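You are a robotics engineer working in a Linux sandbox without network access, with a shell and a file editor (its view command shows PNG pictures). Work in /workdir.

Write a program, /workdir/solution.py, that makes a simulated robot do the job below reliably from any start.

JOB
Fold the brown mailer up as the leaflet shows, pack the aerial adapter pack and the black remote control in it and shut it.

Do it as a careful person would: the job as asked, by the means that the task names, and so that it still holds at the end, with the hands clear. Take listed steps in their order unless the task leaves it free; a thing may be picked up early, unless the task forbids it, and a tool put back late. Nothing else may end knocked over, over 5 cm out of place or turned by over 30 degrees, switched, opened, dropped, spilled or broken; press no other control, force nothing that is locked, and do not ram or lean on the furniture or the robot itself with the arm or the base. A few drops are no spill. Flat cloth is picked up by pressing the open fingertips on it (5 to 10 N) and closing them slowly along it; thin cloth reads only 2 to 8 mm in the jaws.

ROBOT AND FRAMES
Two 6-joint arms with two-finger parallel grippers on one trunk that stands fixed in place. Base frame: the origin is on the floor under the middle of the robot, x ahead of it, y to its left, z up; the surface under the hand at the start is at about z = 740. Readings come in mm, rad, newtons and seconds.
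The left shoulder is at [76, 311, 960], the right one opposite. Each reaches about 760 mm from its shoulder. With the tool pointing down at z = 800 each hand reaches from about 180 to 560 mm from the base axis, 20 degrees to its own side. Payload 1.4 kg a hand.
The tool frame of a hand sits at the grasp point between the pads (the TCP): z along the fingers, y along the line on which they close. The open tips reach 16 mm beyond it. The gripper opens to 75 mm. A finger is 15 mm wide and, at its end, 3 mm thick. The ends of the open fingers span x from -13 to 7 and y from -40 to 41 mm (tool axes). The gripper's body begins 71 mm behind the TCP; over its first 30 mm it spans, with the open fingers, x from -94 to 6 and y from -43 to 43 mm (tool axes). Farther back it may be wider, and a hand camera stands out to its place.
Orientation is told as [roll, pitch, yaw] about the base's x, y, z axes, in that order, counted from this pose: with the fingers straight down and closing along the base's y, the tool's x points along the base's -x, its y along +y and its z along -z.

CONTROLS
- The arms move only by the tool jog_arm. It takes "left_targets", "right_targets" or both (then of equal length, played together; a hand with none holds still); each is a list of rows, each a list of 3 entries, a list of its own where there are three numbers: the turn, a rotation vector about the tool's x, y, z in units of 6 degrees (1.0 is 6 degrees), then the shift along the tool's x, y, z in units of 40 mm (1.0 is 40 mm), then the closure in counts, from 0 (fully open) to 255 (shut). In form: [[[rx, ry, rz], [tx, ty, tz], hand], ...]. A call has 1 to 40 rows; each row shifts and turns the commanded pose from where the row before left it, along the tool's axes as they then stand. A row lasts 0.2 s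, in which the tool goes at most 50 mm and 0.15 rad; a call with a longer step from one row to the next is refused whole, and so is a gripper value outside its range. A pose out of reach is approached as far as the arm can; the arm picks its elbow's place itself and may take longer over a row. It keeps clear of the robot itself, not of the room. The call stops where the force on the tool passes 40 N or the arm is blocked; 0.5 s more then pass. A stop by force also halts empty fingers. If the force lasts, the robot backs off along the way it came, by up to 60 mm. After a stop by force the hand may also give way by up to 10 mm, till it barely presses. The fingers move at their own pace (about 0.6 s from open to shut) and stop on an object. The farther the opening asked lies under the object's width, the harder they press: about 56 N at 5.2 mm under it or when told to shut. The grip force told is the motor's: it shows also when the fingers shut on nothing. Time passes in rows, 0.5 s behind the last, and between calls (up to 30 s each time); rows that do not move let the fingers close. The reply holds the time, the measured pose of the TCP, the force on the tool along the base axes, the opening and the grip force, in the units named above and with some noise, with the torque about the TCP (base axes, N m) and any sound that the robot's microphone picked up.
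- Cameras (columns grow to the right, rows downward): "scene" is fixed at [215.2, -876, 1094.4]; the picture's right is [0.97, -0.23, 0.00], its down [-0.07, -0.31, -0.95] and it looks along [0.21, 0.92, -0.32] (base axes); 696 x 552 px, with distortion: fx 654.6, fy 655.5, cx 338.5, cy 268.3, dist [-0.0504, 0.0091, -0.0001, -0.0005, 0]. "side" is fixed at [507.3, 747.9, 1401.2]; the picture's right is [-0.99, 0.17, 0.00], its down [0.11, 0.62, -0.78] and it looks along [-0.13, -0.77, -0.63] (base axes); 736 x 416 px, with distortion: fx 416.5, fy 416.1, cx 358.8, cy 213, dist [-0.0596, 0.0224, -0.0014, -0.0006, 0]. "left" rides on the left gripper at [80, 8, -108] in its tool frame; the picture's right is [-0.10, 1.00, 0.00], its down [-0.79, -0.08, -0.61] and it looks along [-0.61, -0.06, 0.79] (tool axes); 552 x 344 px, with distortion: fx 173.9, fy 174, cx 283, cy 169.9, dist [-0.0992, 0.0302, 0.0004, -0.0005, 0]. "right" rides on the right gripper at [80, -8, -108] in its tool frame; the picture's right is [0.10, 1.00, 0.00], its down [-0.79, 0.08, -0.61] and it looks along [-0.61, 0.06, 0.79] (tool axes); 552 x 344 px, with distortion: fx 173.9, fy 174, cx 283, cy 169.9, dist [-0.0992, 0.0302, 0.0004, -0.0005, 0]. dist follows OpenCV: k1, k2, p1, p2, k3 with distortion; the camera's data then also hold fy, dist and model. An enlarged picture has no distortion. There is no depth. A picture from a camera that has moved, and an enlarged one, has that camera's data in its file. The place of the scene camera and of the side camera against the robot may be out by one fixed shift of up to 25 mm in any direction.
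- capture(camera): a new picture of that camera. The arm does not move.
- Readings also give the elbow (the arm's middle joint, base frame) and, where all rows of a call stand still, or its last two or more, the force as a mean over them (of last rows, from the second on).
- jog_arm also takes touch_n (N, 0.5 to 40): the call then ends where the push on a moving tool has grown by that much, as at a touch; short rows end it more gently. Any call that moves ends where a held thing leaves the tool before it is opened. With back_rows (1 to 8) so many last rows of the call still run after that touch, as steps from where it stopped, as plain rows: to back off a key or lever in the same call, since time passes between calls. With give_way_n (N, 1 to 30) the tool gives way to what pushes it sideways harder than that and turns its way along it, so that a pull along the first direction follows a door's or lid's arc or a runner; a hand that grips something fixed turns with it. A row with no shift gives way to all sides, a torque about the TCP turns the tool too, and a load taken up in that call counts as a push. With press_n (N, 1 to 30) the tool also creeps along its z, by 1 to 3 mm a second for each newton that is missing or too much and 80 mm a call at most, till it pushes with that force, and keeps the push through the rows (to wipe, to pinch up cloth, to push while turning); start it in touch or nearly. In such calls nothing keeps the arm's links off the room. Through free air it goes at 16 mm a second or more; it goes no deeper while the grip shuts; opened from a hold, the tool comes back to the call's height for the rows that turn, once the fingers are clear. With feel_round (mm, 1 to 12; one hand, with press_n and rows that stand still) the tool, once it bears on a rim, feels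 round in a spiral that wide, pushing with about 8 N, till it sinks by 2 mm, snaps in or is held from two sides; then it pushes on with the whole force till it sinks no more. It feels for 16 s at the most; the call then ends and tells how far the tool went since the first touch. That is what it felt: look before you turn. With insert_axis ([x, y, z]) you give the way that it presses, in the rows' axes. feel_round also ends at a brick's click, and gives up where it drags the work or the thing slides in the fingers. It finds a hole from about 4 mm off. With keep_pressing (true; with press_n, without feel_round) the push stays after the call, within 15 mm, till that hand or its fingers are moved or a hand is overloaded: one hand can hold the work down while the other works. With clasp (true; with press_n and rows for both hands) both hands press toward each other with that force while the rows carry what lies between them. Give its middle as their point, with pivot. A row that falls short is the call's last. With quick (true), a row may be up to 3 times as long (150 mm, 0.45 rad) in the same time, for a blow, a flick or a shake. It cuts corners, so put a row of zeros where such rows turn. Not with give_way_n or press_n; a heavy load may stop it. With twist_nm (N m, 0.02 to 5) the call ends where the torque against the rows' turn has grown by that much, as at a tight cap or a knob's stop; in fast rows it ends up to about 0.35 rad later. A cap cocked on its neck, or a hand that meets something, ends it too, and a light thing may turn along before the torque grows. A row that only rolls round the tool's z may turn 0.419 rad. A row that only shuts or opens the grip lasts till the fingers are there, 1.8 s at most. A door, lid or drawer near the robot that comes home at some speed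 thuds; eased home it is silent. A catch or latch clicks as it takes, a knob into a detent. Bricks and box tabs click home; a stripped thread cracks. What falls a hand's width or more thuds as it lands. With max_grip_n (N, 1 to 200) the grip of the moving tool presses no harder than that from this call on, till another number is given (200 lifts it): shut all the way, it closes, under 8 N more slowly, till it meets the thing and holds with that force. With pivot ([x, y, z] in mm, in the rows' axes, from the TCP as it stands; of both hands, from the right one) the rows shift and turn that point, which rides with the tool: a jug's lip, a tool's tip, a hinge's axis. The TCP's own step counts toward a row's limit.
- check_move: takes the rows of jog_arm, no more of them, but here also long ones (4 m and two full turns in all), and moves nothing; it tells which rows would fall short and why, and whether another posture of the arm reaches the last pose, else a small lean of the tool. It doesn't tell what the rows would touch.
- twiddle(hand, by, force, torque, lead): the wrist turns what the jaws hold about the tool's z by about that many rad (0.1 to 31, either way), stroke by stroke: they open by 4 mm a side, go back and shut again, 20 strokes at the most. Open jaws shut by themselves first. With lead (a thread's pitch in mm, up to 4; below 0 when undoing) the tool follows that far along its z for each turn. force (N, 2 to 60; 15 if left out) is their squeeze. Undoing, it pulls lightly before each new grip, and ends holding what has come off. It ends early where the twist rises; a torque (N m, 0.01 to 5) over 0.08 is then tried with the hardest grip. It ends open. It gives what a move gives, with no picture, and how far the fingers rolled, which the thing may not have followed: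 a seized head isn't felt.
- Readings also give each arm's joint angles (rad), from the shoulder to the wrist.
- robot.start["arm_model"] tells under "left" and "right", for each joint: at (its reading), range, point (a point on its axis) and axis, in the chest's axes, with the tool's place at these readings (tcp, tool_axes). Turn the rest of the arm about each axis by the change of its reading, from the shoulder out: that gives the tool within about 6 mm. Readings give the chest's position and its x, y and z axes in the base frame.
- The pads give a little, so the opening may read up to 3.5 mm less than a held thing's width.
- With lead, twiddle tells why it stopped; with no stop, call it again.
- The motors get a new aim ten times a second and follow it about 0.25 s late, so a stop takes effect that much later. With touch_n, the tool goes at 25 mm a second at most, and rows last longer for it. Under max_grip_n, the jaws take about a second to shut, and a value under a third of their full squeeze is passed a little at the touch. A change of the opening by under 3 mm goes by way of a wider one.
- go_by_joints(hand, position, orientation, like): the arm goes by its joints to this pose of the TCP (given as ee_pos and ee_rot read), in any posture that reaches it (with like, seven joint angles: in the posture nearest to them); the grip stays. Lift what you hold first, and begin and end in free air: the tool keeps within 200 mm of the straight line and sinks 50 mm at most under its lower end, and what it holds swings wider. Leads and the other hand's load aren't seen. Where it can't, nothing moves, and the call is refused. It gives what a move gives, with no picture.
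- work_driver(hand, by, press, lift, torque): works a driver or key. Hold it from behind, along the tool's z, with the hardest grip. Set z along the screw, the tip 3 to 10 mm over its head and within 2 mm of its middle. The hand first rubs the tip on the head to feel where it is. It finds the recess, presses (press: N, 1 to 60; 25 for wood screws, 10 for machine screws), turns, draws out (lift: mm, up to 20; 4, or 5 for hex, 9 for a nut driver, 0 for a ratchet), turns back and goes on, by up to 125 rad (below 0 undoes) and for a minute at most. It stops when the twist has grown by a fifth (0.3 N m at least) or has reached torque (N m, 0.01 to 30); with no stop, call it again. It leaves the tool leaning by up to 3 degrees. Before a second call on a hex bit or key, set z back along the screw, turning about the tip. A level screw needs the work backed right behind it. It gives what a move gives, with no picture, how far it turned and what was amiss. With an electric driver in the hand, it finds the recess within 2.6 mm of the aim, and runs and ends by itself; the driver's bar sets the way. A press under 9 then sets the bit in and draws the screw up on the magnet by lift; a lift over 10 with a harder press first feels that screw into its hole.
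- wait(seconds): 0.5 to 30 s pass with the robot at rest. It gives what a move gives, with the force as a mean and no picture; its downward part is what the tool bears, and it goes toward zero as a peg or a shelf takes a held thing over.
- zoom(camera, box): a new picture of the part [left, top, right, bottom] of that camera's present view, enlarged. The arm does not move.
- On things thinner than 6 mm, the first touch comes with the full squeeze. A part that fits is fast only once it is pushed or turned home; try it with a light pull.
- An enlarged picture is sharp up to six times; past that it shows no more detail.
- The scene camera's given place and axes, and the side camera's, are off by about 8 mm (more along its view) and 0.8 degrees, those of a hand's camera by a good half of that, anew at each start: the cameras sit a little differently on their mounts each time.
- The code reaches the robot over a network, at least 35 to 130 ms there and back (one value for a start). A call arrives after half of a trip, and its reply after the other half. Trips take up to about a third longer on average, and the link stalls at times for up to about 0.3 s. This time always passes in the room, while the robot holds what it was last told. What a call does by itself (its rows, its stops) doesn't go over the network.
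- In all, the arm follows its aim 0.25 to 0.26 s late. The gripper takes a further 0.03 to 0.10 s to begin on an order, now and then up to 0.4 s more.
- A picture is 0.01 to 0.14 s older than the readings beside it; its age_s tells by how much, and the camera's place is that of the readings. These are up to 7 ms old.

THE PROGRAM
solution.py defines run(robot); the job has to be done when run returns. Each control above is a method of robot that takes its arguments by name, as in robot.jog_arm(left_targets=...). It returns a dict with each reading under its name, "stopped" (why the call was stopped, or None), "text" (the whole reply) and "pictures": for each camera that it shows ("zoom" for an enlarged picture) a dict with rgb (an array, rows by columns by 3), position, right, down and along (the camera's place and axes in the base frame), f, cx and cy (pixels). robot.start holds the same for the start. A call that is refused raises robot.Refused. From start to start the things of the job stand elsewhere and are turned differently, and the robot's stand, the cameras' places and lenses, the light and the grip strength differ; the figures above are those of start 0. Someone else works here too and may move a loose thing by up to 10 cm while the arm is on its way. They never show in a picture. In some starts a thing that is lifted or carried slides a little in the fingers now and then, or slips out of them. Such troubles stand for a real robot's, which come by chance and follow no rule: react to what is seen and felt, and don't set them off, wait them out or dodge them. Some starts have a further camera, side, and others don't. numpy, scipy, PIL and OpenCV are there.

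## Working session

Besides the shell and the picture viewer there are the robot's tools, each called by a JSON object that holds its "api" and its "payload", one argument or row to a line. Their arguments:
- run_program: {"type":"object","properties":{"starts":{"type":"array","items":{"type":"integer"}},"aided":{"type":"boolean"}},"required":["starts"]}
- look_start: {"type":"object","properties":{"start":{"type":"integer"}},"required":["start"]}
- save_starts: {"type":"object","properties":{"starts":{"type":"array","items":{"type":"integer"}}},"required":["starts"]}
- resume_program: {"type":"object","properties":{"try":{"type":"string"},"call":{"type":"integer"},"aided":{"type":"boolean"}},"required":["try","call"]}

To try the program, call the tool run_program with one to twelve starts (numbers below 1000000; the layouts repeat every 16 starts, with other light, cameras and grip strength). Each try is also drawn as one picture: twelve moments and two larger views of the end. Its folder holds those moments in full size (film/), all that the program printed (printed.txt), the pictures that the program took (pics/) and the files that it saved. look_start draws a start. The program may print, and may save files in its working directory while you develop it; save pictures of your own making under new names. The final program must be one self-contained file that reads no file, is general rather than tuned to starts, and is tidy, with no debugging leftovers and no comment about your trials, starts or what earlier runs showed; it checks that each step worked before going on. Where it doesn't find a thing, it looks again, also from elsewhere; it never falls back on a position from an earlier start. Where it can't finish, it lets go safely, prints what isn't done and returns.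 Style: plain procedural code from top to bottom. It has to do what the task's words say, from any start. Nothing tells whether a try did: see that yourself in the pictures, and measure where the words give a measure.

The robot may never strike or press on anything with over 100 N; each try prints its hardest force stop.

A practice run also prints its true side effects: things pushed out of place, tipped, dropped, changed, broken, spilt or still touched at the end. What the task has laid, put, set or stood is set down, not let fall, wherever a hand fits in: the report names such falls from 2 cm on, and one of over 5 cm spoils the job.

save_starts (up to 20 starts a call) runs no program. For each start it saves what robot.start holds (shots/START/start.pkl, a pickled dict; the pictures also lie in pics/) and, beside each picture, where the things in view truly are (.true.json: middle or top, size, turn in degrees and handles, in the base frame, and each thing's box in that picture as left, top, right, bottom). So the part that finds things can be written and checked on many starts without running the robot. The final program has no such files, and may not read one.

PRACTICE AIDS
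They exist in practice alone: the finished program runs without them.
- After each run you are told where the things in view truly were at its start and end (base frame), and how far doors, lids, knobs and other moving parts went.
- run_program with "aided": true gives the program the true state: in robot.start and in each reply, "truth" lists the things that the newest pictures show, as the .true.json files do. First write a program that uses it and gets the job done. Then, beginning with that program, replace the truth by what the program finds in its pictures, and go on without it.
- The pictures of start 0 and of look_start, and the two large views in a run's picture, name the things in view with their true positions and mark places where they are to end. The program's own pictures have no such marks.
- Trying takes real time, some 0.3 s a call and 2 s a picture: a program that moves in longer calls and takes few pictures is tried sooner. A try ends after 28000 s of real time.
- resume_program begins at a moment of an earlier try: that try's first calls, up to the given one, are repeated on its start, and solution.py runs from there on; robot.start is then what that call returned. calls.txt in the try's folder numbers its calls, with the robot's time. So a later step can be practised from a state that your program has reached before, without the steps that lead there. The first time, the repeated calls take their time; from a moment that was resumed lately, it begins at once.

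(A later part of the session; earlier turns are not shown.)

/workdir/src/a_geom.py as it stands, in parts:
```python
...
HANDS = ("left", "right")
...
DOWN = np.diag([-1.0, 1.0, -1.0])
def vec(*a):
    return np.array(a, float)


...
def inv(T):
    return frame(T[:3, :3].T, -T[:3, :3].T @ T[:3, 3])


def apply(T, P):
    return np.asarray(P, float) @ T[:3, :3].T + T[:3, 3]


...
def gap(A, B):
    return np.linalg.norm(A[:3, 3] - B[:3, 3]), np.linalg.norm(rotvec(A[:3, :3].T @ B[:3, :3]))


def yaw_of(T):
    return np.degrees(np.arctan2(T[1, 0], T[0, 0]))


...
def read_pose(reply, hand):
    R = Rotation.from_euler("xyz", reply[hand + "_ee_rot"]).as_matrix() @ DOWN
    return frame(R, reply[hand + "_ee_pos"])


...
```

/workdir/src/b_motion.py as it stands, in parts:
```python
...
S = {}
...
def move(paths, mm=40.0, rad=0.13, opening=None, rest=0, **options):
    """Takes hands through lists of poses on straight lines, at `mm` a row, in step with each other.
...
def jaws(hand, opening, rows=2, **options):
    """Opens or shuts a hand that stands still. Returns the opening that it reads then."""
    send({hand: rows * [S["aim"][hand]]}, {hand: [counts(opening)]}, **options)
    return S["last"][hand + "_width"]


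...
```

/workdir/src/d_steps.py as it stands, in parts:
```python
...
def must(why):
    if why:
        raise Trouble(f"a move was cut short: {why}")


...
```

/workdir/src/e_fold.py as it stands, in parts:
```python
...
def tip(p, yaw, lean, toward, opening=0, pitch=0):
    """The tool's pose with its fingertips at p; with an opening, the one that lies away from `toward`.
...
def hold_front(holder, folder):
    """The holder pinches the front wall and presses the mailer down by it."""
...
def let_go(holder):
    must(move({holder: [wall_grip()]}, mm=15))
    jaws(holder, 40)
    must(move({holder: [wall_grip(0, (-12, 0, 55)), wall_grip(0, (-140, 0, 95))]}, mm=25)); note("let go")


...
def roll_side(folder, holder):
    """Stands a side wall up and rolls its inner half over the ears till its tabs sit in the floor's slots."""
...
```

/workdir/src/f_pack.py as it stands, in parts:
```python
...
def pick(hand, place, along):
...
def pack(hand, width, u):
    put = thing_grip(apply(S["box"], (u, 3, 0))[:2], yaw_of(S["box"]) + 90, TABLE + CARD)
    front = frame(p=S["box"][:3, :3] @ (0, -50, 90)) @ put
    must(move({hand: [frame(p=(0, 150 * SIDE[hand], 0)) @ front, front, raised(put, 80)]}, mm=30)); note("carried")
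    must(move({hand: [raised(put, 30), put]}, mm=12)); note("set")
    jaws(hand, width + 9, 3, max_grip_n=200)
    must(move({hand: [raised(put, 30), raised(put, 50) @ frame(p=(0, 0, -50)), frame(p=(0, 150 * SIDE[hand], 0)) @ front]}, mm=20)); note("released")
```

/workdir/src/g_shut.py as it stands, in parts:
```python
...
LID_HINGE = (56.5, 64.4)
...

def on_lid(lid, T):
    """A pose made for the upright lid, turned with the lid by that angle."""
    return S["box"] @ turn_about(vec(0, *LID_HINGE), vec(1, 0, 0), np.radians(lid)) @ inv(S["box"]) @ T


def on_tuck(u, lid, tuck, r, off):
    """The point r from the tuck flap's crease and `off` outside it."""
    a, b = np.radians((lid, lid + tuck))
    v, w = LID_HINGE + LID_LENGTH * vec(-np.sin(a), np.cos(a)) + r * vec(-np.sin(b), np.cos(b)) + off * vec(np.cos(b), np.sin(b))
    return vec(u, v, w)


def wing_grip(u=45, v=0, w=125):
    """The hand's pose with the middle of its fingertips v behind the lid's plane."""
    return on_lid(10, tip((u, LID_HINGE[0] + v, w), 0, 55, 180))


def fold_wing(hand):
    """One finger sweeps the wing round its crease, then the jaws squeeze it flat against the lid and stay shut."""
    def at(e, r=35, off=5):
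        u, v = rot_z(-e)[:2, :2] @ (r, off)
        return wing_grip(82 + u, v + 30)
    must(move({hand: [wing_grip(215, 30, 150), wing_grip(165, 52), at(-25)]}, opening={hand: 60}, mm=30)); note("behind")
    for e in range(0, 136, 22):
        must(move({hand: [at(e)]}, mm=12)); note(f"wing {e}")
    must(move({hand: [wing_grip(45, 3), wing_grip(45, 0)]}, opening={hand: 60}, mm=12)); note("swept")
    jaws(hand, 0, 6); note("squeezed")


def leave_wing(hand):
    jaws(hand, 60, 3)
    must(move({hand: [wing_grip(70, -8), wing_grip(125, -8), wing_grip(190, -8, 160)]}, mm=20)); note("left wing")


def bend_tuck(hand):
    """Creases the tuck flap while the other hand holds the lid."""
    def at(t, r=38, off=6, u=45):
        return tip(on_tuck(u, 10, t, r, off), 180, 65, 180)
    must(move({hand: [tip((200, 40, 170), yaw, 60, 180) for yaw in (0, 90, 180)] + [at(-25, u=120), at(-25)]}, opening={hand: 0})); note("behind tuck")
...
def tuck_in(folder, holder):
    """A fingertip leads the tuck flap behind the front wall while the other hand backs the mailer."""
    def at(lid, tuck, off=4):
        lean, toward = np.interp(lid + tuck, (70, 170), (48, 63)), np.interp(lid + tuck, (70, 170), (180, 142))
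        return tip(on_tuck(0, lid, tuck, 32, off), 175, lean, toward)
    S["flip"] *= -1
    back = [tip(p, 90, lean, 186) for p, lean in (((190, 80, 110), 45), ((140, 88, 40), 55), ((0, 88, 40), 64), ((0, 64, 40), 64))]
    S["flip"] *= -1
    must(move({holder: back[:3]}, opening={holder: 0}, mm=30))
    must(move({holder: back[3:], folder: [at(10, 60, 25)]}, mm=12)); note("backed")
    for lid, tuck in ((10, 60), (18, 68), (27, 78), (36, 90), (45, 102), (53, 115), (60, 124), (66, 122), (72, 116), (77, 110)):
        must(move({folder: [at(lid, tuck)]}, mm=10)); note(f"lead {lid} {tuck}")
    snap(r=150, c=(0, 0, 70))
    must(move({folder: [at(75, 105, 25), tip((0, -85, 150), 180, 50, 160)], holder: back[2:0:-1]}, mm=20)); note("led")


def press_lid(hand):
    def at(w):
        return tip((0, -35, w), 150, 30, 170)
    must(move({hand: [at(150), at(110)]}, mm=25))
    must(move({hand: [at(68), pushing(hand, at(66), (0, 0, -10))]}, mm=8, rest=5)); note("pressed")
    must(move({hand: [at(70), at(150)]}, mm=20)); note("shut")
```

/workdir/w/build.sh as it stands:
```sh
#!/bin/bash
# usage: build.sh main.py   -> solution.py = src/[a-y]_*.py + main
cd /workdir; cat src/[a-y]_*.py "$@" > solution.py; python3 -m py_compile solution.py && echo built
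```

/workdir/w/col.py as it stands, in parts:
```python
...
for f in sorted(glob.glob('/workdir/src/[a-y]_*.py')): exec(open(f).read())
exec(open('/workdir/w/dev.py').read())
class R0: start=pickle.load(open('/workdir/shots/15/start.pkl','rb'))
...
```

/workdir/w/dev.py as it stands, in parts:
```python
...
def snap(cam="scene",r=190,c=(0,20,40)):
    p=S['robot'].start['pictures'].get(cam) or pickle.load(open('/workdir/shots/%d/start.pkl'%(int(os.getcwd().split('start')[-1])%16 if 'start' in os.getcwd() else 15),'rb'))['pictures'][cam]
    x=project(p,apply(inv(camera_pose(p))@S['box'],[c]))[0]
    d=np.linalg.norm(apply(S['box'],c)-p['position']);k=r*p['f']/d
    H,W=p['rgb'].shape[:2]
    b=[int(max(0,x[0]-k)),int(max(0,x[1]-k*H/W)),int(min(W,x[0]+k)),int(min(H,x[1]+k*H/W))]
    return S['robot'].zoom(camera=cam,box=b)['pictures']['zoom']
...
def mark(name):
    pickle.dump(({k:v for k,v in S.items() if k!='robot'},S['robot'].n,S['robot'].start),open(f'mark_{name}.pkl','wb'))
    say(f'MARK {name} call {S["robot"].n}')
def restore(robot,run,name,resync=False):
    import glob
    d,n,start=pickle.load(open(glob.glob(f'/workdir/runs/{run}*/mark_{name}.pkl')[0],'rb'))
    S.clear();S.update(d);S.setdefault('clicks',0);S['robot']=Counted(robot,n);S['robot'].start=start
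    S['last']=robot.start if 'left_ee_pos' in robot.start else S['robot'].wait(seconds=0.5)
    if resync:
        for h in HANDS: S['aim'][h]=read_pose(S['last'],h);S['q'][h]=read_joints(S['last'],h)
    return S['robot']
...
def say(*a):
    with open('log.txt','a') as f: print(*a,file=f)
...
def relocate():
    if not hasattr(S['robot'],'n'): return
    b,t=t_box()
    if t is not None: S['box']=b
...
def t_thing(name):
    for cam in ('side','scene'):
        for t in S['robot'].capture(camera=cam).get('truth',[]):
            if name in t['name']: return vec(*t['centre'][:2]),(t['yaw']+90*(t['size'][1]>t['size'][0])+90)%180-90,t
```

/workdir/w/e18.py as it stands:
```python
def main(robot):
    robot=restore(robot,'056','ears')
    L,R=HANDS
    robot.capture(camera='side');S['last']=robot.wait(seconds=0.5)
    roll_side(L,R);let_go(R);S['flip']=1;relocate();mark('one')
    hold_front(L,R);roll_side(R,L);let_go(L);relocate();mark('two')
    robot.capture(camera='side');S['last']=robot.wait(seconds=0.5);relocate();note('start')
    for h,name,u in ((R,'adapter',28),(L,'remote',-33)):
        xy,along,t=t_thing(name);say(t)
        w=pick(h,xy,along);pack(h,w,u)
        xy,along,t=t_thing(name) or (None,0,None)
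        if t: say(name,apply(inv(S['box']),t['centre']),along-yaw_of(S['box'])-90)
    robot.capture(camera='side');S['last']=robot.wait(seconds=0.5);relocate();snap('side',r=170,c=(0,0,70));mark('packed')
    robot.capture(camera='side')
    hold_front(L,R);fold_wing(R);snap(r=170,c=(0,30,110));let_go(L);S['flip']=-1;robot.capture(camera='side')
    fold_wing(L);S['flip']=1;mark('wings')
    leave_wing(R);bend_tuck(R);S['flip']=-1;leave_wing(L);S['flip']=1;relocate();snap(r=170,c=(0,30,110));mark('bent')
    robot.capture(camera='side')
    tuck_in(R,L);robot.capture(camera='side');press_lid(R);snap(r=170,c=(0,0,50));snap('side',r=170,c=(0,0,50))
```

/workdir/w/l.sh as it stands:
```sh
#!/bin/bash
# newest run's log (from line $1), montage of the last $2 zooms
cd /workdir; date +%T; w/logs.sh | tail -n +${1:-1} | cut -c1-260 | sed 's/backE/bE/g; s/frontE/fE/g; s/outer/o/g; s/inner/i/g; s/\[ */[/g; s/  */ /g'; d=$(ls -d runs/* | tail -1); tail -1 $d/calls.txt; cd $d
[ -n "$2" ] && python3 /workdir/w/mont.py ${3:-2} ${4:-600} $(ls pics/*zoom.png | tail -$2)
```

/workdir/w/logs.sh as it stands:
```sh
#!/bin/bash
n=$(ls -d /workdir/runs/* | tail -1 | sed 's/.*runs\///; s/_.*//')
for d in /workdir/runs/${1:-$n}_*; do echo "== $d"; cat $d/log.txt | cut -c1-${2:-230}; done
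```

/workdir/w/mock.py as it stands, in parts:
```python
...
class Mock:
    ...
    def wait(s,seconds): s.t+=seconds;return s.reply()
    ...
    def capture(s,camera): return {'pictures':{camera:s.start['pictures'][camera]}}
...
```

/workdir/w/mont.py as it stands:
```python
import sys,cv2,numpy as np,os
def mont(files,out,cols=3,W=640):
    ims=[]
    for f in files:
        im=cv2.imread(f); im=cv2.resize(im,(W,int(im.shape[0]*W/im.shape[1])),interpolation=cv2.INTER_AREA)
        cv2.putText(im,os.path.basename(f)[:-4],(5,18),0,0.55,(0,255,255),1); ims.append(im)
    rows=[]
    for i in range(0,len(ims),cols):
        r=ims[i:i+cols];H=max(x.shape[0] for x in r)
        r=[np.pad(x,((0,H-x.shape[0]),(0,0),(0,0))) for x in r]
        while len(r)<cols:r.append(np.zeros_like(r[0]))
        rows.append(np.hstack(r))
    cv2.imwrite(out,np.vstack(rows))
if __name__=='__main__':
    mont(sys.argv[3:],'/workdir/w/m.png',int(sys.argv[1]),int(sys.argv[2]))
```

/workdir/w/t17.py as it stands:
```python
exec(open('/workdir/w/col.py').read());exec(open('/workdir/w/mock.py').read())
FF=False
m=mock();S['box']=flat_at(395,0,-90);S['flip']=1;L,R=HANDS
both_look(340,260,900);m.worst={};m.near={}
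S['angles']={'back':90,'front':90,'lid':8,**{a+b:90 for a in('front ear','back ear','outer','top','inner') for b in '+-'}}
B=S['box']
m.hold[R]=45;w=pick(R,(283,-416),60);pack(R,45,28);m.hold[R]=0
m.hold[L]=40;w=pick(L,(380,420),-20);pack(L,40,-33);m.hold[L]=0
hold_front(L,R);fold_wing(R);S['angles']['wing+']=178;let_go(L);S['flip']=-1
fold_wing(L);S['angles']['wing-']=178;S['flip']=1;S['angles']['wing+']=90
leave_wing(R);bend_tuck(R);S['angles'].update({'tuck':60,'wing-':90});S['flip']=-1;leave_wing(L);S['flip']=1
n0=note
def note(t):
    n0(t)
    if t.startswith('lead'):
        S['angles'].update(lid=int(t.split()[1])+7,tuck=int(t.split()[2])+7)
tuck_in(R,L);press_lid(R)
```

```bash
cd /workdir && w/l.sh 1 7 3 430 | grep -v "upright\|tilted\|under\|down \|stands"
```

```text
01:41:46
== /workdir/runs/062_start15
rolled t=307 L[-79 17 19]F[0 0 0]w22g0 off4,6,-1,z1,t0 bE-=89 fE-=89 i-=88 top-=80
squeezed t=308 L[-84 17 20]F[-1 -2 1]w9g39 off5,6,-1,z0,t0 i-=112 top-=68
gripped t=313 L[-84 20 21]F[-2 -1 2]w9g27 off4,7,-1,z1,t0 i-=103 top-=77
palm t=320 [heard: click, click] L[-90 18 8]F[1 0 30]w9g2 off5,7,-1,z1,t0 i-=90 top-=90
seated t=326 L[-196 -31 121]F[0 -2 -1]w29g0 off4,7,-1,z1,t0 
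let go t=332 R[197 -60 133]F[0 0 -2]w40g0 off4,5,0,z0,t0 
MARK one call 115
held t=341 L[-54 -62 39]F[-1 -2 19]w3g56 R[212 -1 119]F[0 0 0]w0g42 off1,-2,-1,z1,t0 
rolled t=366 R[78 14 18]F[-1 -1 0]w23g0 off-8,4,2,z1,t0 bE+=90 fE+=89 i+=89 o+=89 top+=79
squeezed t=368 R[82 15 18]F[1 -4 1]w8g37 off-8,4,2,z0,t0 i+=112 top+=68
gripped t=372 R[83 17 19]F[1 -1 1]w10g3 off-7,4,1,z1,t0 i+=103 top+=77
palm t=380 [heard: click, click] L[-58 -59 39]F[1 0 19]w3g56 R[89 17 6]F[-3 -2 32]w10g3 off-7,4,1,z1,t0 i+=91 top+=90
seated t=387 R[201 -30 119]F[0 -3 0]w30g0 off-7,4,1,z1,t0 
let go t=392 L[-196 -62 134]F[1 -2 -1]w40g0 off-5,3,0,z0,t0 
MARK two call 140
start t=393 off0,0,0,z0,t0 
{'name': 'aerial adapter pack', 'centre': [283.0, -416.0, 750.0], 'size': [80.0, 45.0, 20.0], 'yaw': 65.0, 'tilt': 0, 'foot_top_z': [740.0, 760.0]}
taken t=401 R[412 -126 6]F[1 0 0]w44g26 off0,0,0,z0,t0 
carried t=406 R[30 -2 88]F[3 -3 0]w44g26 off0,0,0,z0,t0 
set t=408 R[28 0 11]F[0 0 0]w44g27 off0,0,0,z0,t0 
released t=413 R[175 -53 98]F[-2 1 0]w53g0 off0,0,0,z0,t0 
adapter [29. 2.5 13. ] 1.0
{'name': 'black remote control', 'centre': [380.0, 420.0, 749.0], 'size': [40.0, 92.0, 18.0], 'yaw': -110.0, 'tilt': 0, 'foot_top_z': [740.0, 758.0]}
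taken t=421 L[-429 -21 11]F[0 -1 1]w39g27 off0,0,0,z0,t0 
carried t=426 L[-37 -8 82]F[-1 -1 -1]w39g28 off0,0,0,z0,t0 
set t=428 L[-34 -1 16]F[-1 -2 6]w39g27 off0,0,0,z0,t0 
released t=434 L[-186 -51 96]F[1 1 0]w48g0 off0,0,0,z0,t0 
remote [-35.9 7.6 12. ] -2.0
MARK packed call 165
held t=444 L[-62 -64 33]F[2 2 18]w2g56 R[209 0 122]F[-2 -1 0]w0g43 off-0,-2,0,z1,t0 
behind t=447 R[112 93 130]F[0 1 -1]w60g0 off-0,-2,0,z1,t0 
wing 0 t=448 R[116 81 128]F[0 2 0]w60g0 off-0,-2,0,z1,t0 lid=12 wing+=6
wing 22 t=449 R[117 71 127]F[0 2 0]w60g0 off-0,-2,0,z1,t0 wing+=10
wing 44 t=450 R[115 63 126]F[1 2 0]w60g0 off-0,-2,0,z1,t0 
wing 66 t=451 R[107 57 127]F[2 3 0]w60g0 off-0,-3,-1,z1,t0 
wing 88 t=452 R[96 56 127]F[3 3 0]w60g0 off-0,-3,-1,z1,t0 lid=22
wing 110 t=453 R[84 56 127]F[4 3 1]w60g0 off-0,-3,-1,z1,t0 lid=24 wing+=12
wing 132 t=454 R[70 59 129]F[3 1 1]w60g0 off-0,-3,-1,z1,t0 wing+=14
swept t=455 R[53 61 131]F[3 2 1]w60g0 off-0,-3,-1,z1,t0 wing+=17
squeezed t=458 R[46 51 128]F[0 1 0]w0g42 off-0,-3,-1,z1,t0 lid=15 wing+=7
let go t=463 L[-195 -62 133]F[1 0 -1]w40g0 off-0,-6,-2,z0,t0 back=91 lid=12 top-=89 wing+=5
behind t=470 L[-114 91 127]F[1 1 0]w60g0 off-0,-8,-4,z0,t0 lid=10
wing 0 t=471 L[-117 78 126]F[0 2 0]w60g0 off-0,-9,-3,z0,t0 wing-=3
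wing 22 t=472 L[-117 67 126]F[0 2 0]w60g0 off1,-13,-1,z0,t0 wing-=4
wing 44 t=473 L[-114 54 124]F[-1 2 0]w60g0 off4,-17,2,z0,t0 lid=12
wing 66 t=474 L[-103 45 120]F[-2 4 -2]w60g0 off8,-25,5,z0,t0 
wing 88 t=474 L[-90 40 119]F[-2 2 -1]w60g0 off9,-30,7,z0,t0 
wing 110 t=476 L[-77 39 120]F[0 0 0]w60g0 off10,-32,8,z0,t0 
wing 132 t=477 L[-63 43 123]F[-1 -3 1]w60g0 off10,-33,9,z0,t0 wing-=2
swept t=478 L[-47 45 121]F[-1 2 1]w60g0 off10,-35,9,z0,t0 
squeezed t=480 L[-46 42 119]F[-1 0 0]w0g43 off10,-35,9,z0,t0 
MARK wings call 195
left wing t=484 R[190 30 156]F[-1 -2 -1]w60g0 off11,-52,-2,z0,t0 lid=9
behind tuck t=492 R[42 53 209]F[0 1 0]w0g41 off11,-52,-2,z0,t0 
tuck 0 t=492 R[45 38 210]F[0 0 0]w0g42 off11,-52,-2,z0,t0 
tuck 24 t=494 R[45 22 206]F[0 1 -1]w0g41 off11,-52,-2,z0,t0 
tuck 48 t=494 R[45 10 197]F[1 1 0]w0g42 off11,-52,-2,z0,t0 
tuck 72 t=496 R[45 3 181]F[1 1 0]w0g42 off11,-52,-2,z0,t0 
tuck 96 t=496 R[44 0 169]F[0 2 1]w0g41 off11,-52,-2,z0,t0 
tuck 120 t=498 R[43 3 152]F[1 0 1]w0g42 off11,-52,-2,z0,t0 
tuck 144 t=499 R[44 14 141]F[0 -1 0]w0g42 off11,-52,-2,z0,t0 
tuck bent t=501 R[43 18 212]F[0 -2 0]w0g41 off11,-52,-2,z0,t0 
left wing t=505 L[-191 27 152]F[0 -1 -1]w60g0 off10,-57,2,z0,t0 
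MARK bent call 209
backed t=511 L[-4 60 33]F[0 0 0]w0g40 R[-1 19 206]F[1 0 -1]w0g41 off-0,-3,-1,z1,t0 lid=14
lead 10 60 t=512 R[-2 13 190]F[0 1 1]w0g42 off-0,-3,-1,z1,t0 lid=18 tuck=2
lead 18 68 t=514 R[-3 -3 181]F[-1 2 2]w0g42 off-0,-3,-1,z1,t0 lid=26
lead 27 78 t=515 R[-5 -18 165]F[0 2 0]w0g41 off-0,-3,-1,z1,t0 lid=36 tuck=4
lead 36 90 t=516 R[-6 -29 148]F[0 2 2]w0g41 off-0,-3,-1,z1,t1 lid=46 wing+=-0 wing-=-3
lead 45 102 t=517 R[-6 -35 128]F[2 0 3]w0g42 off-1,-3,-1,z1,t0 lid=56 tuck=6 wing+=-8 wing-=-11
lead 53 115 t=518 R[-7 -38 111]F[0 -1 5]w0g42 off-2,-2,-2,z0,t0 lid=66 wing+=-14 wing-=-19
lead 60 124 t=519 L[-4 64 32]F[1 1 -2]w0g40 R[-10 -37 103]F[1 -1 4]w0g41 off-3,0,-2,z1,t0 lid=71 top+=92 tuck=4 wing+=-16
lead 66 122 t=520 R[-13 -36 98]F[0 0 5]w0g41 off-4,1,-2,z1,t0 lid=74
lead 72 116 t=521 R[-14 -36 93]F[0 1 3]w0g41 off-4,2,-2,z1,t0 i+=85 lid=76 top+=95
lead 77 110 t=522 R[-14 -37 87]F[1 0 6]w0g41 off-4,2,-2,z0,t0 lid=80 tuck=2 wing+=-19
led t=525 L[-141 82 37]F[0 1 -1]w0g40 R[-1 -85 150]F[1 -2 -1]w0g41 off4,-47,-2,z1,t0 lid=49 wing+=-6 wing-=-13
pressed t=531 R[-8 -26 68]F[-1 1 8]w0g42 off4,-47,-2,z0,t0 lid=88 wing-=-31
shut t=533 R[0 -38 147]F[1 -1 -1]w0g41 off8,-56,-2,z1,t0 lid=50 wing+=-10 wing-=-14
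MARK end call 230
261 533.4 s zoom
```

View /workdir/w/m.png

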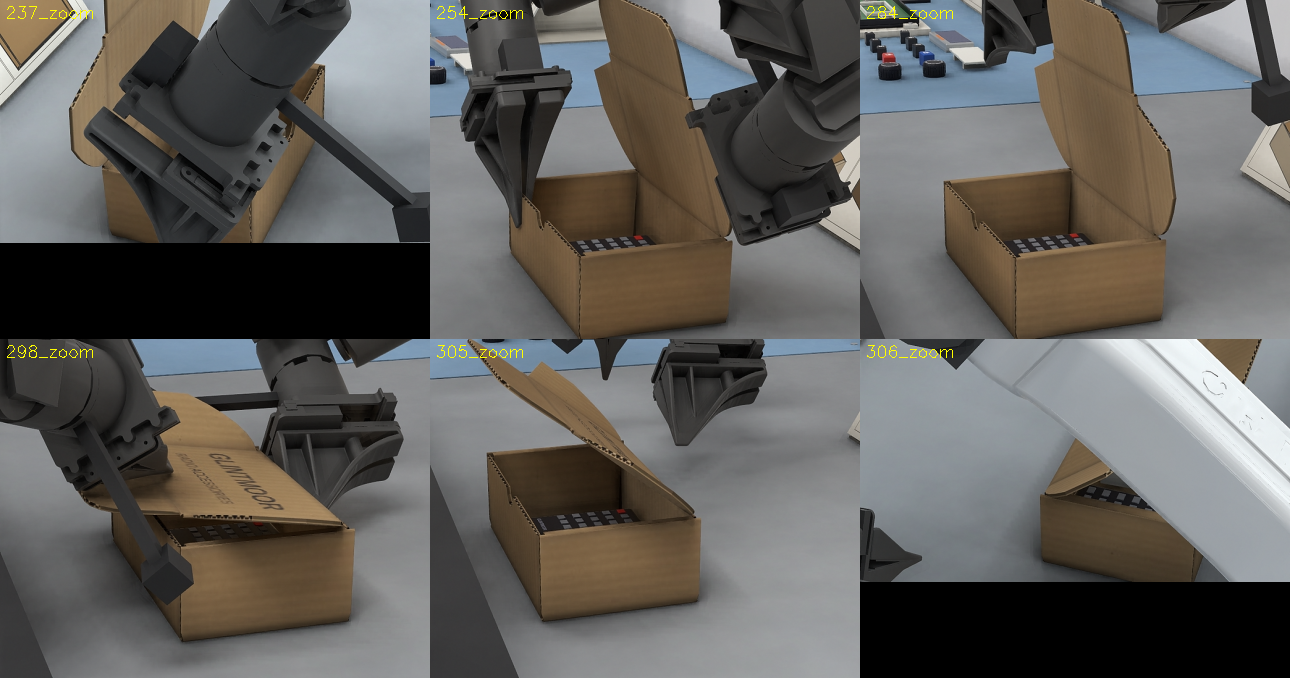

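```bash
cd /workdir && python3 - <<'E'
p='/workdir/src/g_shut.py';s=open(p).read()
a=s.index('def on_lid');b=s.index('def on_tuck');s=s[:a]+s[b:]
s=s.replace("return on_lid(10, tip((u, LID_HINGE[0] + v, w), 0, 55, 180))","return tip((u, LID_HINGE[0] + v, w), 0, 55, 180)")
s=s.replace("def fold_wing(hand):",'''def hold_lid(hand):
    """Pinches the lid over its flat wing."""
    must(move({hand: [wing_grip(215, -10, 160), wing_grip(160, -8), wing_grip(57, -6)]}, opening={hand: 60}, mm=25))
    jaws(hand, 0, 4)
    must(move({hand: [wing_grip(57)]}, mm=10)); note("lid held")


def fold_wing(hand):''')
s=s.replace("on_tuck(u, 10, t, r, off)","on_tuck(u, 0, t, r, off)")
s=s.replace("""    must(move({hand: [wing_grip(70, -8), wing_grip(125, -8), wing_grip(190, -8, 160)]}, mm=20)); note("left wing")""","""    must(move({hand: [wing_grip(70, -8), wing_grip(150, -8), wing_grip(190, -8, 150)]}, mm=20)); note("left wing")""")
s=s.replace("at(10, 60, 25)","at(0, 60, 25)").replace("((10, 60), (18, 68)","((0, 60), (9, 64), (18, 70)")
open(p,'w').write(s)
p='/workdir/w/t17.py';s=open(p).read()
s=s.replace("hold_front(L,R);fold_wing(R);S['angles']['wing+']=178;let_go(L);S['flip']=-1","S['angles']['lid']=0;S['flip']=-1;hold_lid(L);S['flip']=1;S['angles']['wing+']=178;fold_wing(R);S['flip']=-1;leave_wing(L)")
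open(p,'w').write(s)
E
python3 w/t17.py | grep -v "wing [0-9]\|lead" | tail -n +7
cat > w/e19.py <<'E'
def both_cams():
    S['robot'].capture(camera='side')
def main(robot):
    robot=restore(robot,'062','packed')
    L,R=HANDS;S['flip']=1
    robot.capture(camera='scene');S['last']=robot.wait(seconds=0.5);note('start');relocate()
    say([np.round(gap(S['aim'][h],read_pose(S['last'],h)),3) for h in HANDS])
    S['flip']=-1;hold_lid(L);S['flip']=1
    fold_wing(R);snap(r=170,c=(0,30,110));S['flip']=-1;leave_wing(L);robot.capture(camera='side')
    fold_wing(L);S['flip']=1;mark('wings');robot.capture(camera='scene')
    leave_wing(R);bend_tuck(R);S['flip']=-1;leave_wing(L);S['flip']=1;relocate();snap(r=170,c=(0,30,110));mark('bent')
    robot.capture(camera='scene')
    tuck_in(R,L);robot.capture(camera='scene');press_lid(R);snap(r=170,c=(0,0,50));snap('side',r=170,c=(0,0,50))
E
w/build.sh w/dev.py w/e19.py; sed -n '194,198p' runs/062_start15/calls.txt
```

```text
   lid held t=45 jl6=11 l.body/wing-=9 l.fin/lid=1 l.fin/wing-=-1 l.tip/lid=-1 l.tip/wing-=-1
   swept t=58 jr6=8
   squeezed t=60 jr6=8 r.fin/lid=-1 r.fin/wing+=0 r.tip/lid=-1 r.tip/wing+=-1
   left wing t=64 jl6=11 l.body/wing-=9
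   behind t=66 l.fin/wing-=8
   swept t=74 jl6=8 l.body/wing-=3
   squeezed t=76 jl6=8 l.body/wing-=3 l.fin/lid=0 l.fin/wing-=-1 l.tip/lid=-1 l.tip/wing-=0
   left wing t=79 jr6=8 r.fin/wing+=0 r.tip/wing+=-1
   tuck 0 t=87 r.fin/tuck=3 r.tip/tuck=5
   tuck 24 t=88 r.fin/tuck=3 r.tip/tuck=1
   tuck 48 t=89 r.fin/tuck=9
   tuck 144 t=93 r.fin/tuck=5 r.fin/wing+=2 r.tip/wing+=6
   tuck bent t=95 r.fin/tuck=8 r.fin/wing+=7 r.tip/wing+=9
   left wing t=99 jl6=8 l.fin/wing-=0 l.tip/wing-=-1
   backed t=105 -maxx=-565 l.body/lid=8 l.body/outer-=7 l.cam/wing-=17 l.fin/back=2 l.fin/lid=4 l.tip/back=0
   led t=119 -maxx=-565 r.tip/front=3
   pressed t=124 r.tip/lid=-1 r.tip/tuck=8
   shut t=126 r.tip/lid=0
built
194 433.9 s capture
195 435.0 s wait
196 435.1 s zoom
197 435.2 s capture
198 438.9 s jog_arm
```

{"api": "resume_program", "payload": {
  "try": "062_start15",
  "call": 196,
  "aided": true
}}

```text
start 15: the program ran to its end; ended at 439 s after 3 calls; force stops 2, the hardest at 40 N; side effects: black remote control was let fall 4 cm into its place; picture: runs/063_start15/film.png
truly, at the start (base frame, mm): brown mailer middle [297.0, -20.0, 741.0], turned -88.0 degrees; aerial adapter pack middle [283.0, -416.0, 750.0], turned 65.0 degrees; brown mailer inside top [301.0, -20.0, 743.0], turned -88.0 degrees; black remote control middle [354.0, 287.0, 749.0], turned -84.0 degrees; brown mailer right inner wall middle [306.0, -214.0, 741.0], turned to 0.0 degrees (shut 90.0, open 0.0); brown mailer right wall top middle [304.0, -179.0, 741.0], turned to 0.0 degrees (shut 90.0, open 0.0); brown mailer right outer wall middle [303.0, -145.0, 741.0], turned to -0.0 degrees (shut 90.0, open 0.0); brown mailer left outer wall middle [292.0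, 105.0, 741.0], turned to -0.0 degrees (shut 90.0, open 0.0); brown mailer left wall top middle [290.0, 140.0, 741.0], turned to 0.0 degrees (shut 90.0, open 0.0); brown mailer right back ear middle [389.0, -131.0, 741.0], turned to 0.0 degrees (shut 90.0, open 0.0); brown mailer left back ear middle [379.0, 99.0, 741.0], turned to 0.0 degrees (shut 90.0, open 0.0); brown mailer left inner wall middle [289.0, 174.0, 741.0], turned to 0.0 degrees (shut 90.0, open 0.0); brown mailer right front ear middle [216.0, -138.0, 741.0], turned to -0.0 degrees (shut 90.0, open 0.0); brown mailer left front ear middle [206.0, 91.0, 741.0], turned to -0.0 degrees (shut 90.0, open 0.0); brown mailer back wall middle [385.0, -16.0, 741.0], turned to -0.0 degrees (shut 90.0, open 0.0); brown mailer left lid wing middle [467.0, 93.0, 741.0], turned to 0.0 degrees (shut 90.0, open 0.0)
truly, at the end (base frame, mm): brown mailer middle [403.0, -43.0, 741.0], turned -83.0 degrees; aerial adapter pack middle [283.0, -416.0, 750.0], turned 65.0 degrees; brown mailer inside top [407.0, -42.0, 743.0], turned -83.0 degrees; black remote control middle [390.0, 3.0, 752.0], turned -82.0 degrees; brown mailer right front ear middle [379.0, -146.0, 774.0], turned to 67.4 degrees (shut 90.0, open 0.0); brown mailer left wall top middle [393.0, 47.0, 804.0], turned to 91.4 degrees (shut 90.0, open 0.0); brown mailer left lid wing middle [452.0, 69.0, 859.0], turned to 0.7 degrees (shut 90.0, open 0.0); brown mailer right inner wall middle [426.0, -236.0, 742.0], turned to 0.2 degrees (shut 90.0, open 0.0); brown mailer right wall top middle [422.0, -202.0, 742.0], turned to 0.3 degrees (shut 90.0, open 0.0); brown mailer left outer wall middle [392.0, 50.0, 773.0], turned to 89.5 degrees (shut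 90.0, open 0.0); brown mailer left front ear middle [359.0, 43.0, 774.0], turned to 89.4 degrees (shut 90.0, open 0.0); brown mailer left inner wall middle [393.0, 43.0, 773.0], turned to 88.0 degrees (shut 90.0, open 0.0); brown mailer right outer wall middle [418.0, -167.0, 742.0], turned to 0.0 degrees (shut 90.0, open 0.0); brown mailer left back ear middle [427.0, 51.0, 774.0], turned to 89.4 degrees (shut 90.0, open 0.0); brown mailer right lid wing middle [476.0, -140.0, 860.0], turned to 0.1 degrees (shut 90.0, open 0.0); brown mailer right back ear middle [448.0, -127.0, 774.0], turned to 92.2 degrees (shut 90.0, open 0.0)
truly, parts that move: brown mailer right inner wall turns from 90 (shut) to 0 (open) degrees: 0 at the start, 0 to 0.5 on the way, 0.2 at the end; brown mailer right wall top turns from 90 (shut) to 0 (open) degrees: 0 at the start, 0 to 1.1 on the way, 0.3 at the end; brown mailer right outer wall turns from 90 (shut) to 0 (open) degrees: -0 at the start, -0 to 6.5 on the way, 0 at the end; brown mailer left outer wall turns from 90 (shut) to 0 (open) degrees: -0 at the start, -0 to 90.5 on the way, 89.5 at the end; brown mailer left wall top turns from 90 (shut) to 0 (open) degrees: 0 at the start, 0 to 92.6 on the way, 91.4 at the end; brown mailer right back ear turns from 90 (shut) to 0 (open) degrees: 0 at the start, 0 to 106.4 on the way, 92.2 at the end; brown mailer left back ear turns from 90 (shut) to 0 (open) degrees: 0 at the start, 0 to 91.5 on the way, 89.4 at the end; brown mailer left inner wall turns from 90 (shut) to 0 (open) degrees: 0 at the start, 0 to 111.6 on the way, 88 at the end
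```

```bash
cd /workdir && paste <(sed -n '124,165p' runs/062_start15/calls.txt) <(sed -n '124,165p' runs/063_start15/calls.txt) | awk '{printf "%s %s %s %.1f | ", $1,$2,$4,$6-$2} NR%4==0{print ""}'; echo; ls runs/063_start15 runs/062_start15; cat runs/063_start15/log.txt | cut -c1-200 | head
```

```text
124 280.3 jog_arm 0.0 | 125 280.4 capture 0.0 | 126 281.4 wait 0.0 | 127 284.5 jog_arm 0.0 | 
128 286.5 jog_arm 0.0 | 129 289.5 jog_arm 0.0 | 130 292.1 jog_arm 0.0 | 131 293.7 jog_arm 0.0 | 
132 296.4 jog_arm -0.1 | 133 300.6 jog_arm 0.0 | 134 301.8 jog_arm -0.1 | 135 307.2 jog_arm 0.0 | 
136 308.4 jog_arm 0.0 | 137 309.4 jog_arm 0.0 | 138 310.5 jog_arm 0.8 | 139 312.8 jog_arm 0.4 | 
140 319.9 jog_arm 0.4 | 141 322.5 jog_arm 0.4 | 142 323.5 jog_arm 0.8 | 143 326.1 jog_arm 0.8 | 
144 327.9 jog_arm 0.8 | 145 329.1 jog_arm 0.7 | 146 331.5 jog_arm 0.6 | 147 336.0 jog_arm 0.7 | 
148 337.6 jog_arm 0.7 | 149 339.0 jog_arm 0.7 | 150 341.0 jog_arm 0.7 | 151 343.8 jog_arm 0.8 | 
152 345.8 jog_arm 0.8 | 153 348.8 jog_arm 0.8 | 154 351.6 jog_arm 0.8 | 155 353.2 jog_arm 0.8 | 
156 356.1 jog_arm 0.8 | 157 360.4 jog_arm 0.8 | 158 361.6 jog_arm 0.8 | 159 366.4 jog_arm 0.9 | 
160 367.6 jog_arm 1.3 | 161 368.6 jog_arm 1.1 | 162 369.8 jog_arm 1.1 | 163 371.8 jog_arm 1.1 | 
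164 372.5 jog_arm 1.1 | 165 380.2 jog_arm 1.1 | 
runs/062_start15:
calls.txt
film
film.png
log.txt
mark_bent.pkl
mark_end.pkl
mark_one.pkl
mark_packed.pkl
mark_two.pkl
mark_wings.pkl
pics
printed.txt
solution.py

runs/063_start15:
calls.txt
film
film.png
log.txt
mark_end.pkl
pics
printed.txt
solution.py
start t=439 L[-164 -32 106]F[0 0 0]w48g0 R[232 -65 95]F[0 0 0]w53g0 off39,1,6,z0,t0 backE+=92 backE-=89 frontE+=67 frontE-=89 inner-=88 outer-=90 top-=91
[array([24.7,  0.1]), array([53.4,  0.1])]
~~^^^
  File "solution.py", line 1074, in hold_lid
    must(move({hand: [wing_grip(215, -10, 160), wing_grip(160, -8), wing_grip(57, -6)]}, opening={hand: 60}, mm=25))
         ~~~~^^^^^^^^^^^^^^^^^^^^^^^^^^^^^^^^^^^^^^^^^^^^^^^^^^^^^^^^^^^^^^^^^^^^^^^^^^^^^^^^^^^^^^^^^^^^^^^^^^^^^^
  File "solution.py", line 319, in move
    return send({hand: aims_for(hand, poses[hand] + rest * poses[hand][-1:]) for hand in paths}, grips, **options)
                       ~~~~~~~~^^^^^^^^^^^^^^^^^^^^^^^^^^^^^^^^^^^^^^^^^^^^^
  File "solution.py", line 240, in aims_for
```

```bash
cd /workdir && python3 - <<'E'
p='/workdir/w/dev.py';s=open(p).read()
s+='''def absolute():
    for h in HANDS:
        A=S['aim'][h];q=np.array(S['last'][h+'_joint angles'])
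        try: S['last']=S['robot'].go_by_joints(hand=h,position=A[:3,3].tolist(),orientation=Rotation.from_matrix(A[:3,:3]@DOWN).as_euler('xyz').tolist(),like=q.tolist())
        except Exception as e: say('absolute',h,str(e)[:200])
'''
open(p,'w').write(s)
p='/workdir/w/e19.py';s=open(p).read()
s=s.replace("""    robot=restore(robot,'062','packed')
    L,R=HANDS;S['flip']=1
""","""    robot=restore(robot,'056','ears')
    L,R=HANDS
    global note
    n0=note;note=lambda t,*a: n0(t) if t in('palm','released') else None
    robot.capture(camera='side');S['last']=robot.wait(seconds=0.5)
    roll_side(L,R);let_go(R);S['flip']=1;relocate();absolute()
    hold_front(L,R);roll_side(R,L);let_go(L);relocate();absolute()
    for h,name,u in ((R,'adapter',28),(L,'remote',-33)):
        xy,along,t=t_thing(name)
        w=pick(h,xy-(h==L)*vec(-4,0),along);pack(h,w,u)
        xy,along,t=t_thing(name) or (None,0,None)
        if t: say(name,apply(inv(S['box']),t['centre']),along-yaw_of(S['box'])-90)
    absolute();mark('packed');note=n0
""")
open('/workdir/w/e20.py','w').write(s)
E
w/build.sh w/dev.py w/e20.py
```

```text
built
```

{"api": "resume_program", "payload": {
  "try": "056_start15",
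  "call": 124,
  "aided": true
}}

```text
start 15: the program ran to its end; ended at 536 s after 142 calls; force stops 0; side effects: none; picture: runs/064_start15/film.png
truly, at the start (base frame, mm): brown mailer middle [297.0, -20.0, 741.0], turned -88.0 degrees; aerial adapter pack middle [283.0, -416.0, 750.0], turned 65.0 degrees; brown mailer inside top [301.0, -20.0, 743.0], turned -88.0 degrees; black remote control middle [354.0, 287.0, 749.0], turned -84.0 degrees; brown mailer right inner wall middle [306.0, -214.0, 741.0], turned to 0.0 degrees (shut 90.0, open 0.0); brown mailer right wall top middle [304.0, -179.0, 741.0], turned to 0.0 degrees (shut 90.0, open 0.0); brown mailer right outer wall middle [303.0, -145.0, 741.0], turned to -0.0 degrees (shut 90.0, open 0.0); brown mailer left outer wall middle [292.0, 105.0, 741.0], turned to -0.0 degrees (shut 90.0, open 0.0); brown mailer left wall top middle [290.0, 140.0, 741.0], turned to 0.0 degrees (shut 90.0, open 0.0); brown mailer right back ear middle [389.0, -131.0, 741.0], turned to 0.0 degrees (shut 90.0, open 0.0); brown mailer left back ear middle [379.0, 99.0, 741.0], turned to 0.0 degrees (shut 90.0, open 0.0); brown mailer left inner wall middle [289.0, 174.0, 741.0], turned to 0.0 degrees (shut 90.0, open 0.0); brown mailer right front ear middle [216.0, -138.0, 741.0], turned to -0.0 degrees (shut 90.0, open 0.0); brown mailer left front ear middle [206.0, 91.0, 741.0], turned to -0.0 degrees (shut 90.0, open 0.0); brown mailer back wall middle [385.0, -16.0, 741.0], turned to -0.0 degrees (shut 90.0, open 0.0); brown mailer left lid wing middle [467.0, 93.0, 741.0], turned to 0.0 degrees (shut 90.0, open 0.0)
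truly, at the end (base frame, mm): brown mailer middle [307.0, -23.0, 742.0], turned -98.0 degrees; aerial adapter pack middle [308.0, -55.0, 753.0], turned -4.0 degrees; brown mailer inside top [311.0, -23.0, 743.0], turned -98.0 degrees; black remote control middle [315.0, 6.0, 752.0], turned -97.0 degrees; brown mailer lid middle [318.0, -25.0, 838.0], turned to 51.0 degrees (shut 90.0, open 0.0); brown mailer tuck flap middle [253.0, -15.0, 888.0], turned to 1.0 degrees (shut 90.0, open 0.0); brown mailer left lid wing middle [336.0, 79.0, 843.0], turned to -14.4 degrees (shut 90.0, open 0.0); brown mailer right lid wing middle [306.0, -129.0, 842.0], turned to -10.1 degrees (shut 90.0, open 0.0); brown mailer left back ear middle [350.0, 62.0, 771.0], turned to 89.5 degrees (shut 90.0, open 0.0); brown mailer right wall top middle [294.0, -112.0, 804.0], turned to 94.9 degrees (shut 90.0, open 0.0); brown mailer left wall top middle [319.0, 66.0, 805.0], turned to 88.8 degrees (shut 90.0, open 0.0); brown mailer back wall middle [362.0, -31.0, 773.0], turned to 91.2 degrees (shut 90.0, open 0.0); brown mailer left outer wall middle [320.0, 70.0, 773.0], turned to 89.6 degrees (shut 90.0, open 0.0); brown mailer left inner wall middle [319.0, 63.0, 774.0], turned to 90.5 degrees (shut 90.0, open 0.0); brown mailer front wall middle [250.0, -15.0, 773.0], turned to 88.3 degrees (shut 90.0, open 0.0); brown mailer right inner wall middle [295.0, -109.0, 773.0], turned to 85.4 degrees (shut 90.0, open 0.0)
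truly, parts that move: brown mailer right inner wall turns from 90 (shut) to 0 (open) degrees: 0 at the start, 0 to 111.7 on the way, 85.4 at the end; brown mailer right wall top turns from 90 (shut) to 0 (open) degrees: 0 at the start, 0 to 95 on the way, 94.9 at the end; brown mailer right outer wall turns from 90 (shut) to 0 (open) degrees: -0 at the start, -0 to 90.4 on the way, 89.5 at the end; brown mailer left outer wall turns from 90 (shut) to 0 (open) degrees: -0 at the start, -0 to 90.5 on the way, 89.6 at the end; brown mailer left wall top turns from 90 (shut) to 0 (open) degrees: 0 at the start, 0 to 90.1 on the way, 88.8 at the end; brown mailer right back ear turns from 90 (shut) to 0 (open) degrees: 0 at the start, 0 to 92.5 on the way, 89.5 at the end; brown mailer left back ear turns from 90 (shut) to 0 (open) degrees: 0 at the start, 0 to 91.5 on the way, 89.5 at the end; brown mailer left inner wall turns from 90 (shut) to 0 (open) degrees: 0 at the start, 0 to 111.5 on the way, 90.5 at the end
```

```bash
cd /workdir && w/l.sh 1 5 3 430 | grep -v "^lead\|^tuck [0-9]"; tail -22 w/e20.py | head -16; grep -n "def hold_lid" -A6 solution.py
```

```text
02:01:05
== /workdir/runs/064_start15
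palm t=320 [heard: click, click] L[-91 17 7]F[0 -1 31]w10g1 R[60 -55 39]F[-1 1 19]w3g56 off4,6,0,z0,t0 back=85 bE+=92 bE-=90 front=88 fE+=93 fE-=90 i-=90 o-=90 top-=90
palm t=384 [heard: click, click] L[-57 -59 38]F[0 0 19]w2g56 R[95 17 6]F[-1 -1 31]w9g5 off-1,4,0,z1,t0 back=88 bE+=90 fE+=90 i+=90 o+=90 top+=90
released t=420 L[-194 -62 136]F[-1 -1 1]w40g0 R[178 -54 98]F[-2 2 0]w53g0 off0,0,0,z0,t0 
adapter [27.1 4.5 13. ] 2.0
released t=440 L[-184 -49 98]F[1 1 -1]w49g0 off0,0,0,z0,t0 
remote [-32. 1.6 12. ] -1.0
MARK packed call 169
start t=443 off0,0,0,z0,t0 
[array([1., 0.]), array([1.3, 0. ])]
lid held t=451 L[-58 54 125]F[0 -1 0]w2g56 off-0,-4,0,z1,t0 lid=3
behind t=456 R[114 106 120]F[1 3 -1]w60g0 off-0,-4,0,z1,t0 
wing 0 t=457 R[117 92 122]F[0 3 0]w60g0 off-1,-3,0,z1,t0 
wing 22 t=458 R[117 82 122]F[1 2 0]w59g0 off-1,-3,0,z1,t0 wing+=10
wing 44 t=459 R[114 74 123]F[1 3 -2]w60g0 off-1,-7,-1,z1,t0 wing+=12
wing 66 t=460 L[-58 51 125]F[-3 -2 1]w2g56 R[111 69 124]F[3 4 -1]w60g0 off-2,-10,-2,z1,t0 wing+=15
wing 88 t=461 R[103 67 125]F[3 2 1]w60g0 off-3,-10,-2,z1,t0 wing+=22
wing 110 t=462 R[92 71 124]F[5 5 0]w59g0 off-4,-12,-2,z1,t0 wing+=20 wing-=2
wing 132 t=463 L[-61 49 125]F[-4 -3 0]w2g56 R[80 74 125]F[5 3 1]w59g0 off-5,-12,-2,z1,t0 
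swept t=464 L[-67 53 125]F[-9 -3 1]w2g56 R[73 80 126]F[11 3 1]w59g0 off-12,-8,-1,z1,t1 wing+=24
squeezed t=466 L[-62 51 125]F[-3 -2 1]w2g56 R[50 63 125]F[2 0 1]w0g43 off-6,-8,-1,z1,t0 wing+=15
left wing t=470 L[-188 47 148]F[0 1 0]w60g0 R[48 62 125]F[0 0 0]w0g43 off-6,-8,-1,z0,t0 lid=6 wing+=8
behind t=472 L[-112 104 124]F[-1 0 0]w60g0 off-6,-8,-1,z0,t0 
wing 0 t=473 L[-117 89 123]F[-1 4 -1]w60g0 off-6,-8,-1,z0,t0 
wing 22 t=474 L[-115 78 123]F[-1 4 0]w60g0 off-5,-10,0,z0,t0 lid=9
wing 44 t=475 L[-112 68 123]F[-1 3 -1]w60g0 off-3,-14,2,z0,t0 
wing 66 t=476 L[-102 58 124]F[-1 2 0]w60g0 off-0,-19,5,z0,t0 
wing 88 t=477 L[-88 52 124]F[0 1 -1]w60g0 off2,-22,8,z0,t0 
wing 110 t=478 L[-77 52 124]F[-1 2 0]w60g0 off2,-23,8,z0,t0 
wing 132 t=479 L[-64 57 127]F[0 0 1]w60g0 off2,-24,8,z0,t0 
swept t=480 L[-46 58 126]F[-1 1 0]w60g0 off2,-25,9,z0,t0 
squeezed t=482 L[-46 57 124]F[-1 0 -1]w0g43 off2,-25,9,z0,t0 
MARK wings call 198
left wing t=486 R[189 48 151]F[-2 -1 0]w60g0 off1,-40,0,z0,t0 
behind tuck t=494 R[46 77 204]F[0 2 0]w0g39 off1,-40,0,z0,t0 
tuck bent t=502 R[45 42 215]F[-1 -3 -2]w0g39 off1,-40,0,z0,t0 
left wing t=506 L[-189 46 149]F[1 -1 0]w60g0 off0,-45,4,z0,t0 
MARK bent call 213
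backed t=513 L[-1 64 37]F[0 1 -1]w0g38 R[1 43 212]F[0 2 1]w0g39 off0,0,-0,z0,t0 lid=10
led t=528 L[-141 86 37]F[1 -1 1]w0g39 R[1 -84 149]F[0 0 -1]w0g39 off9,-47,-13,z1,t0 lid=49 wing+=-4 wing-=-15
pressed t=534 R[-3 -33 68]F[-1 -1 12]w0g39 off9,-47,-13,z0,t0 lid=88 wing-=-32
shut t=536 R[1 -39 149]F[0 1 -2]w0g39 off9,-52,-13,z1,t0 lid=51 wing+=-10 wing-=-14
MARK end call 235
266 536.3 s zoom
def main(robot):
    robot=restore(robot,'056','ears')
    L,R=HANDS
    global note
    n0=note;note=lambda t,*a: n0(t) if t in('palm','released') else None
    robot.capture(camera='side');S['last']=robot.wait(seconds=0.5)
    roll_side(L,R);let_go(R);S['flip']=1;relocate();absolute()
    hold_front(L,R);roll_side(R,L);let_go(L);relocate();absolute()
    for h,name,u in ((R,'adapter',28),(L,'remote',-33)):
        xy,along,t=t_thing(name)
        w=pick(h,xy-(h==L)*vec(-4,0),along);pack(h,w,u)
        xy,along,t=t_thing(name) or (None,0,None)
        if t: say(name,apply(inv(S['box']),t['centre']),along-yaw_of(S['box'])-90)
    absolute();mark('packed');note=n0
    robot.capture(camera='scene');S['last']=robot.wait(seconds=0.5);note('start');relocate()
    say([np.round(gap(S['aim'][h],read_pose(S['last'],h)),3) for h in HANDS])
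1072:def hold_lid(hand):
1073-    """Pinches the lid over its flat wing."""
1074-    must(move({hand: [wing_grip(215, -10, 160), wing_grip(160, -8), wing_grip(57, -6)]}, opening={hand: 60}, mm=25))
1075-    jaws(hand, 0, 4)
1076-    must(move({hand: [wing_grip(57)]}, mm=10)); note("lid held")
1077-
1078-
```

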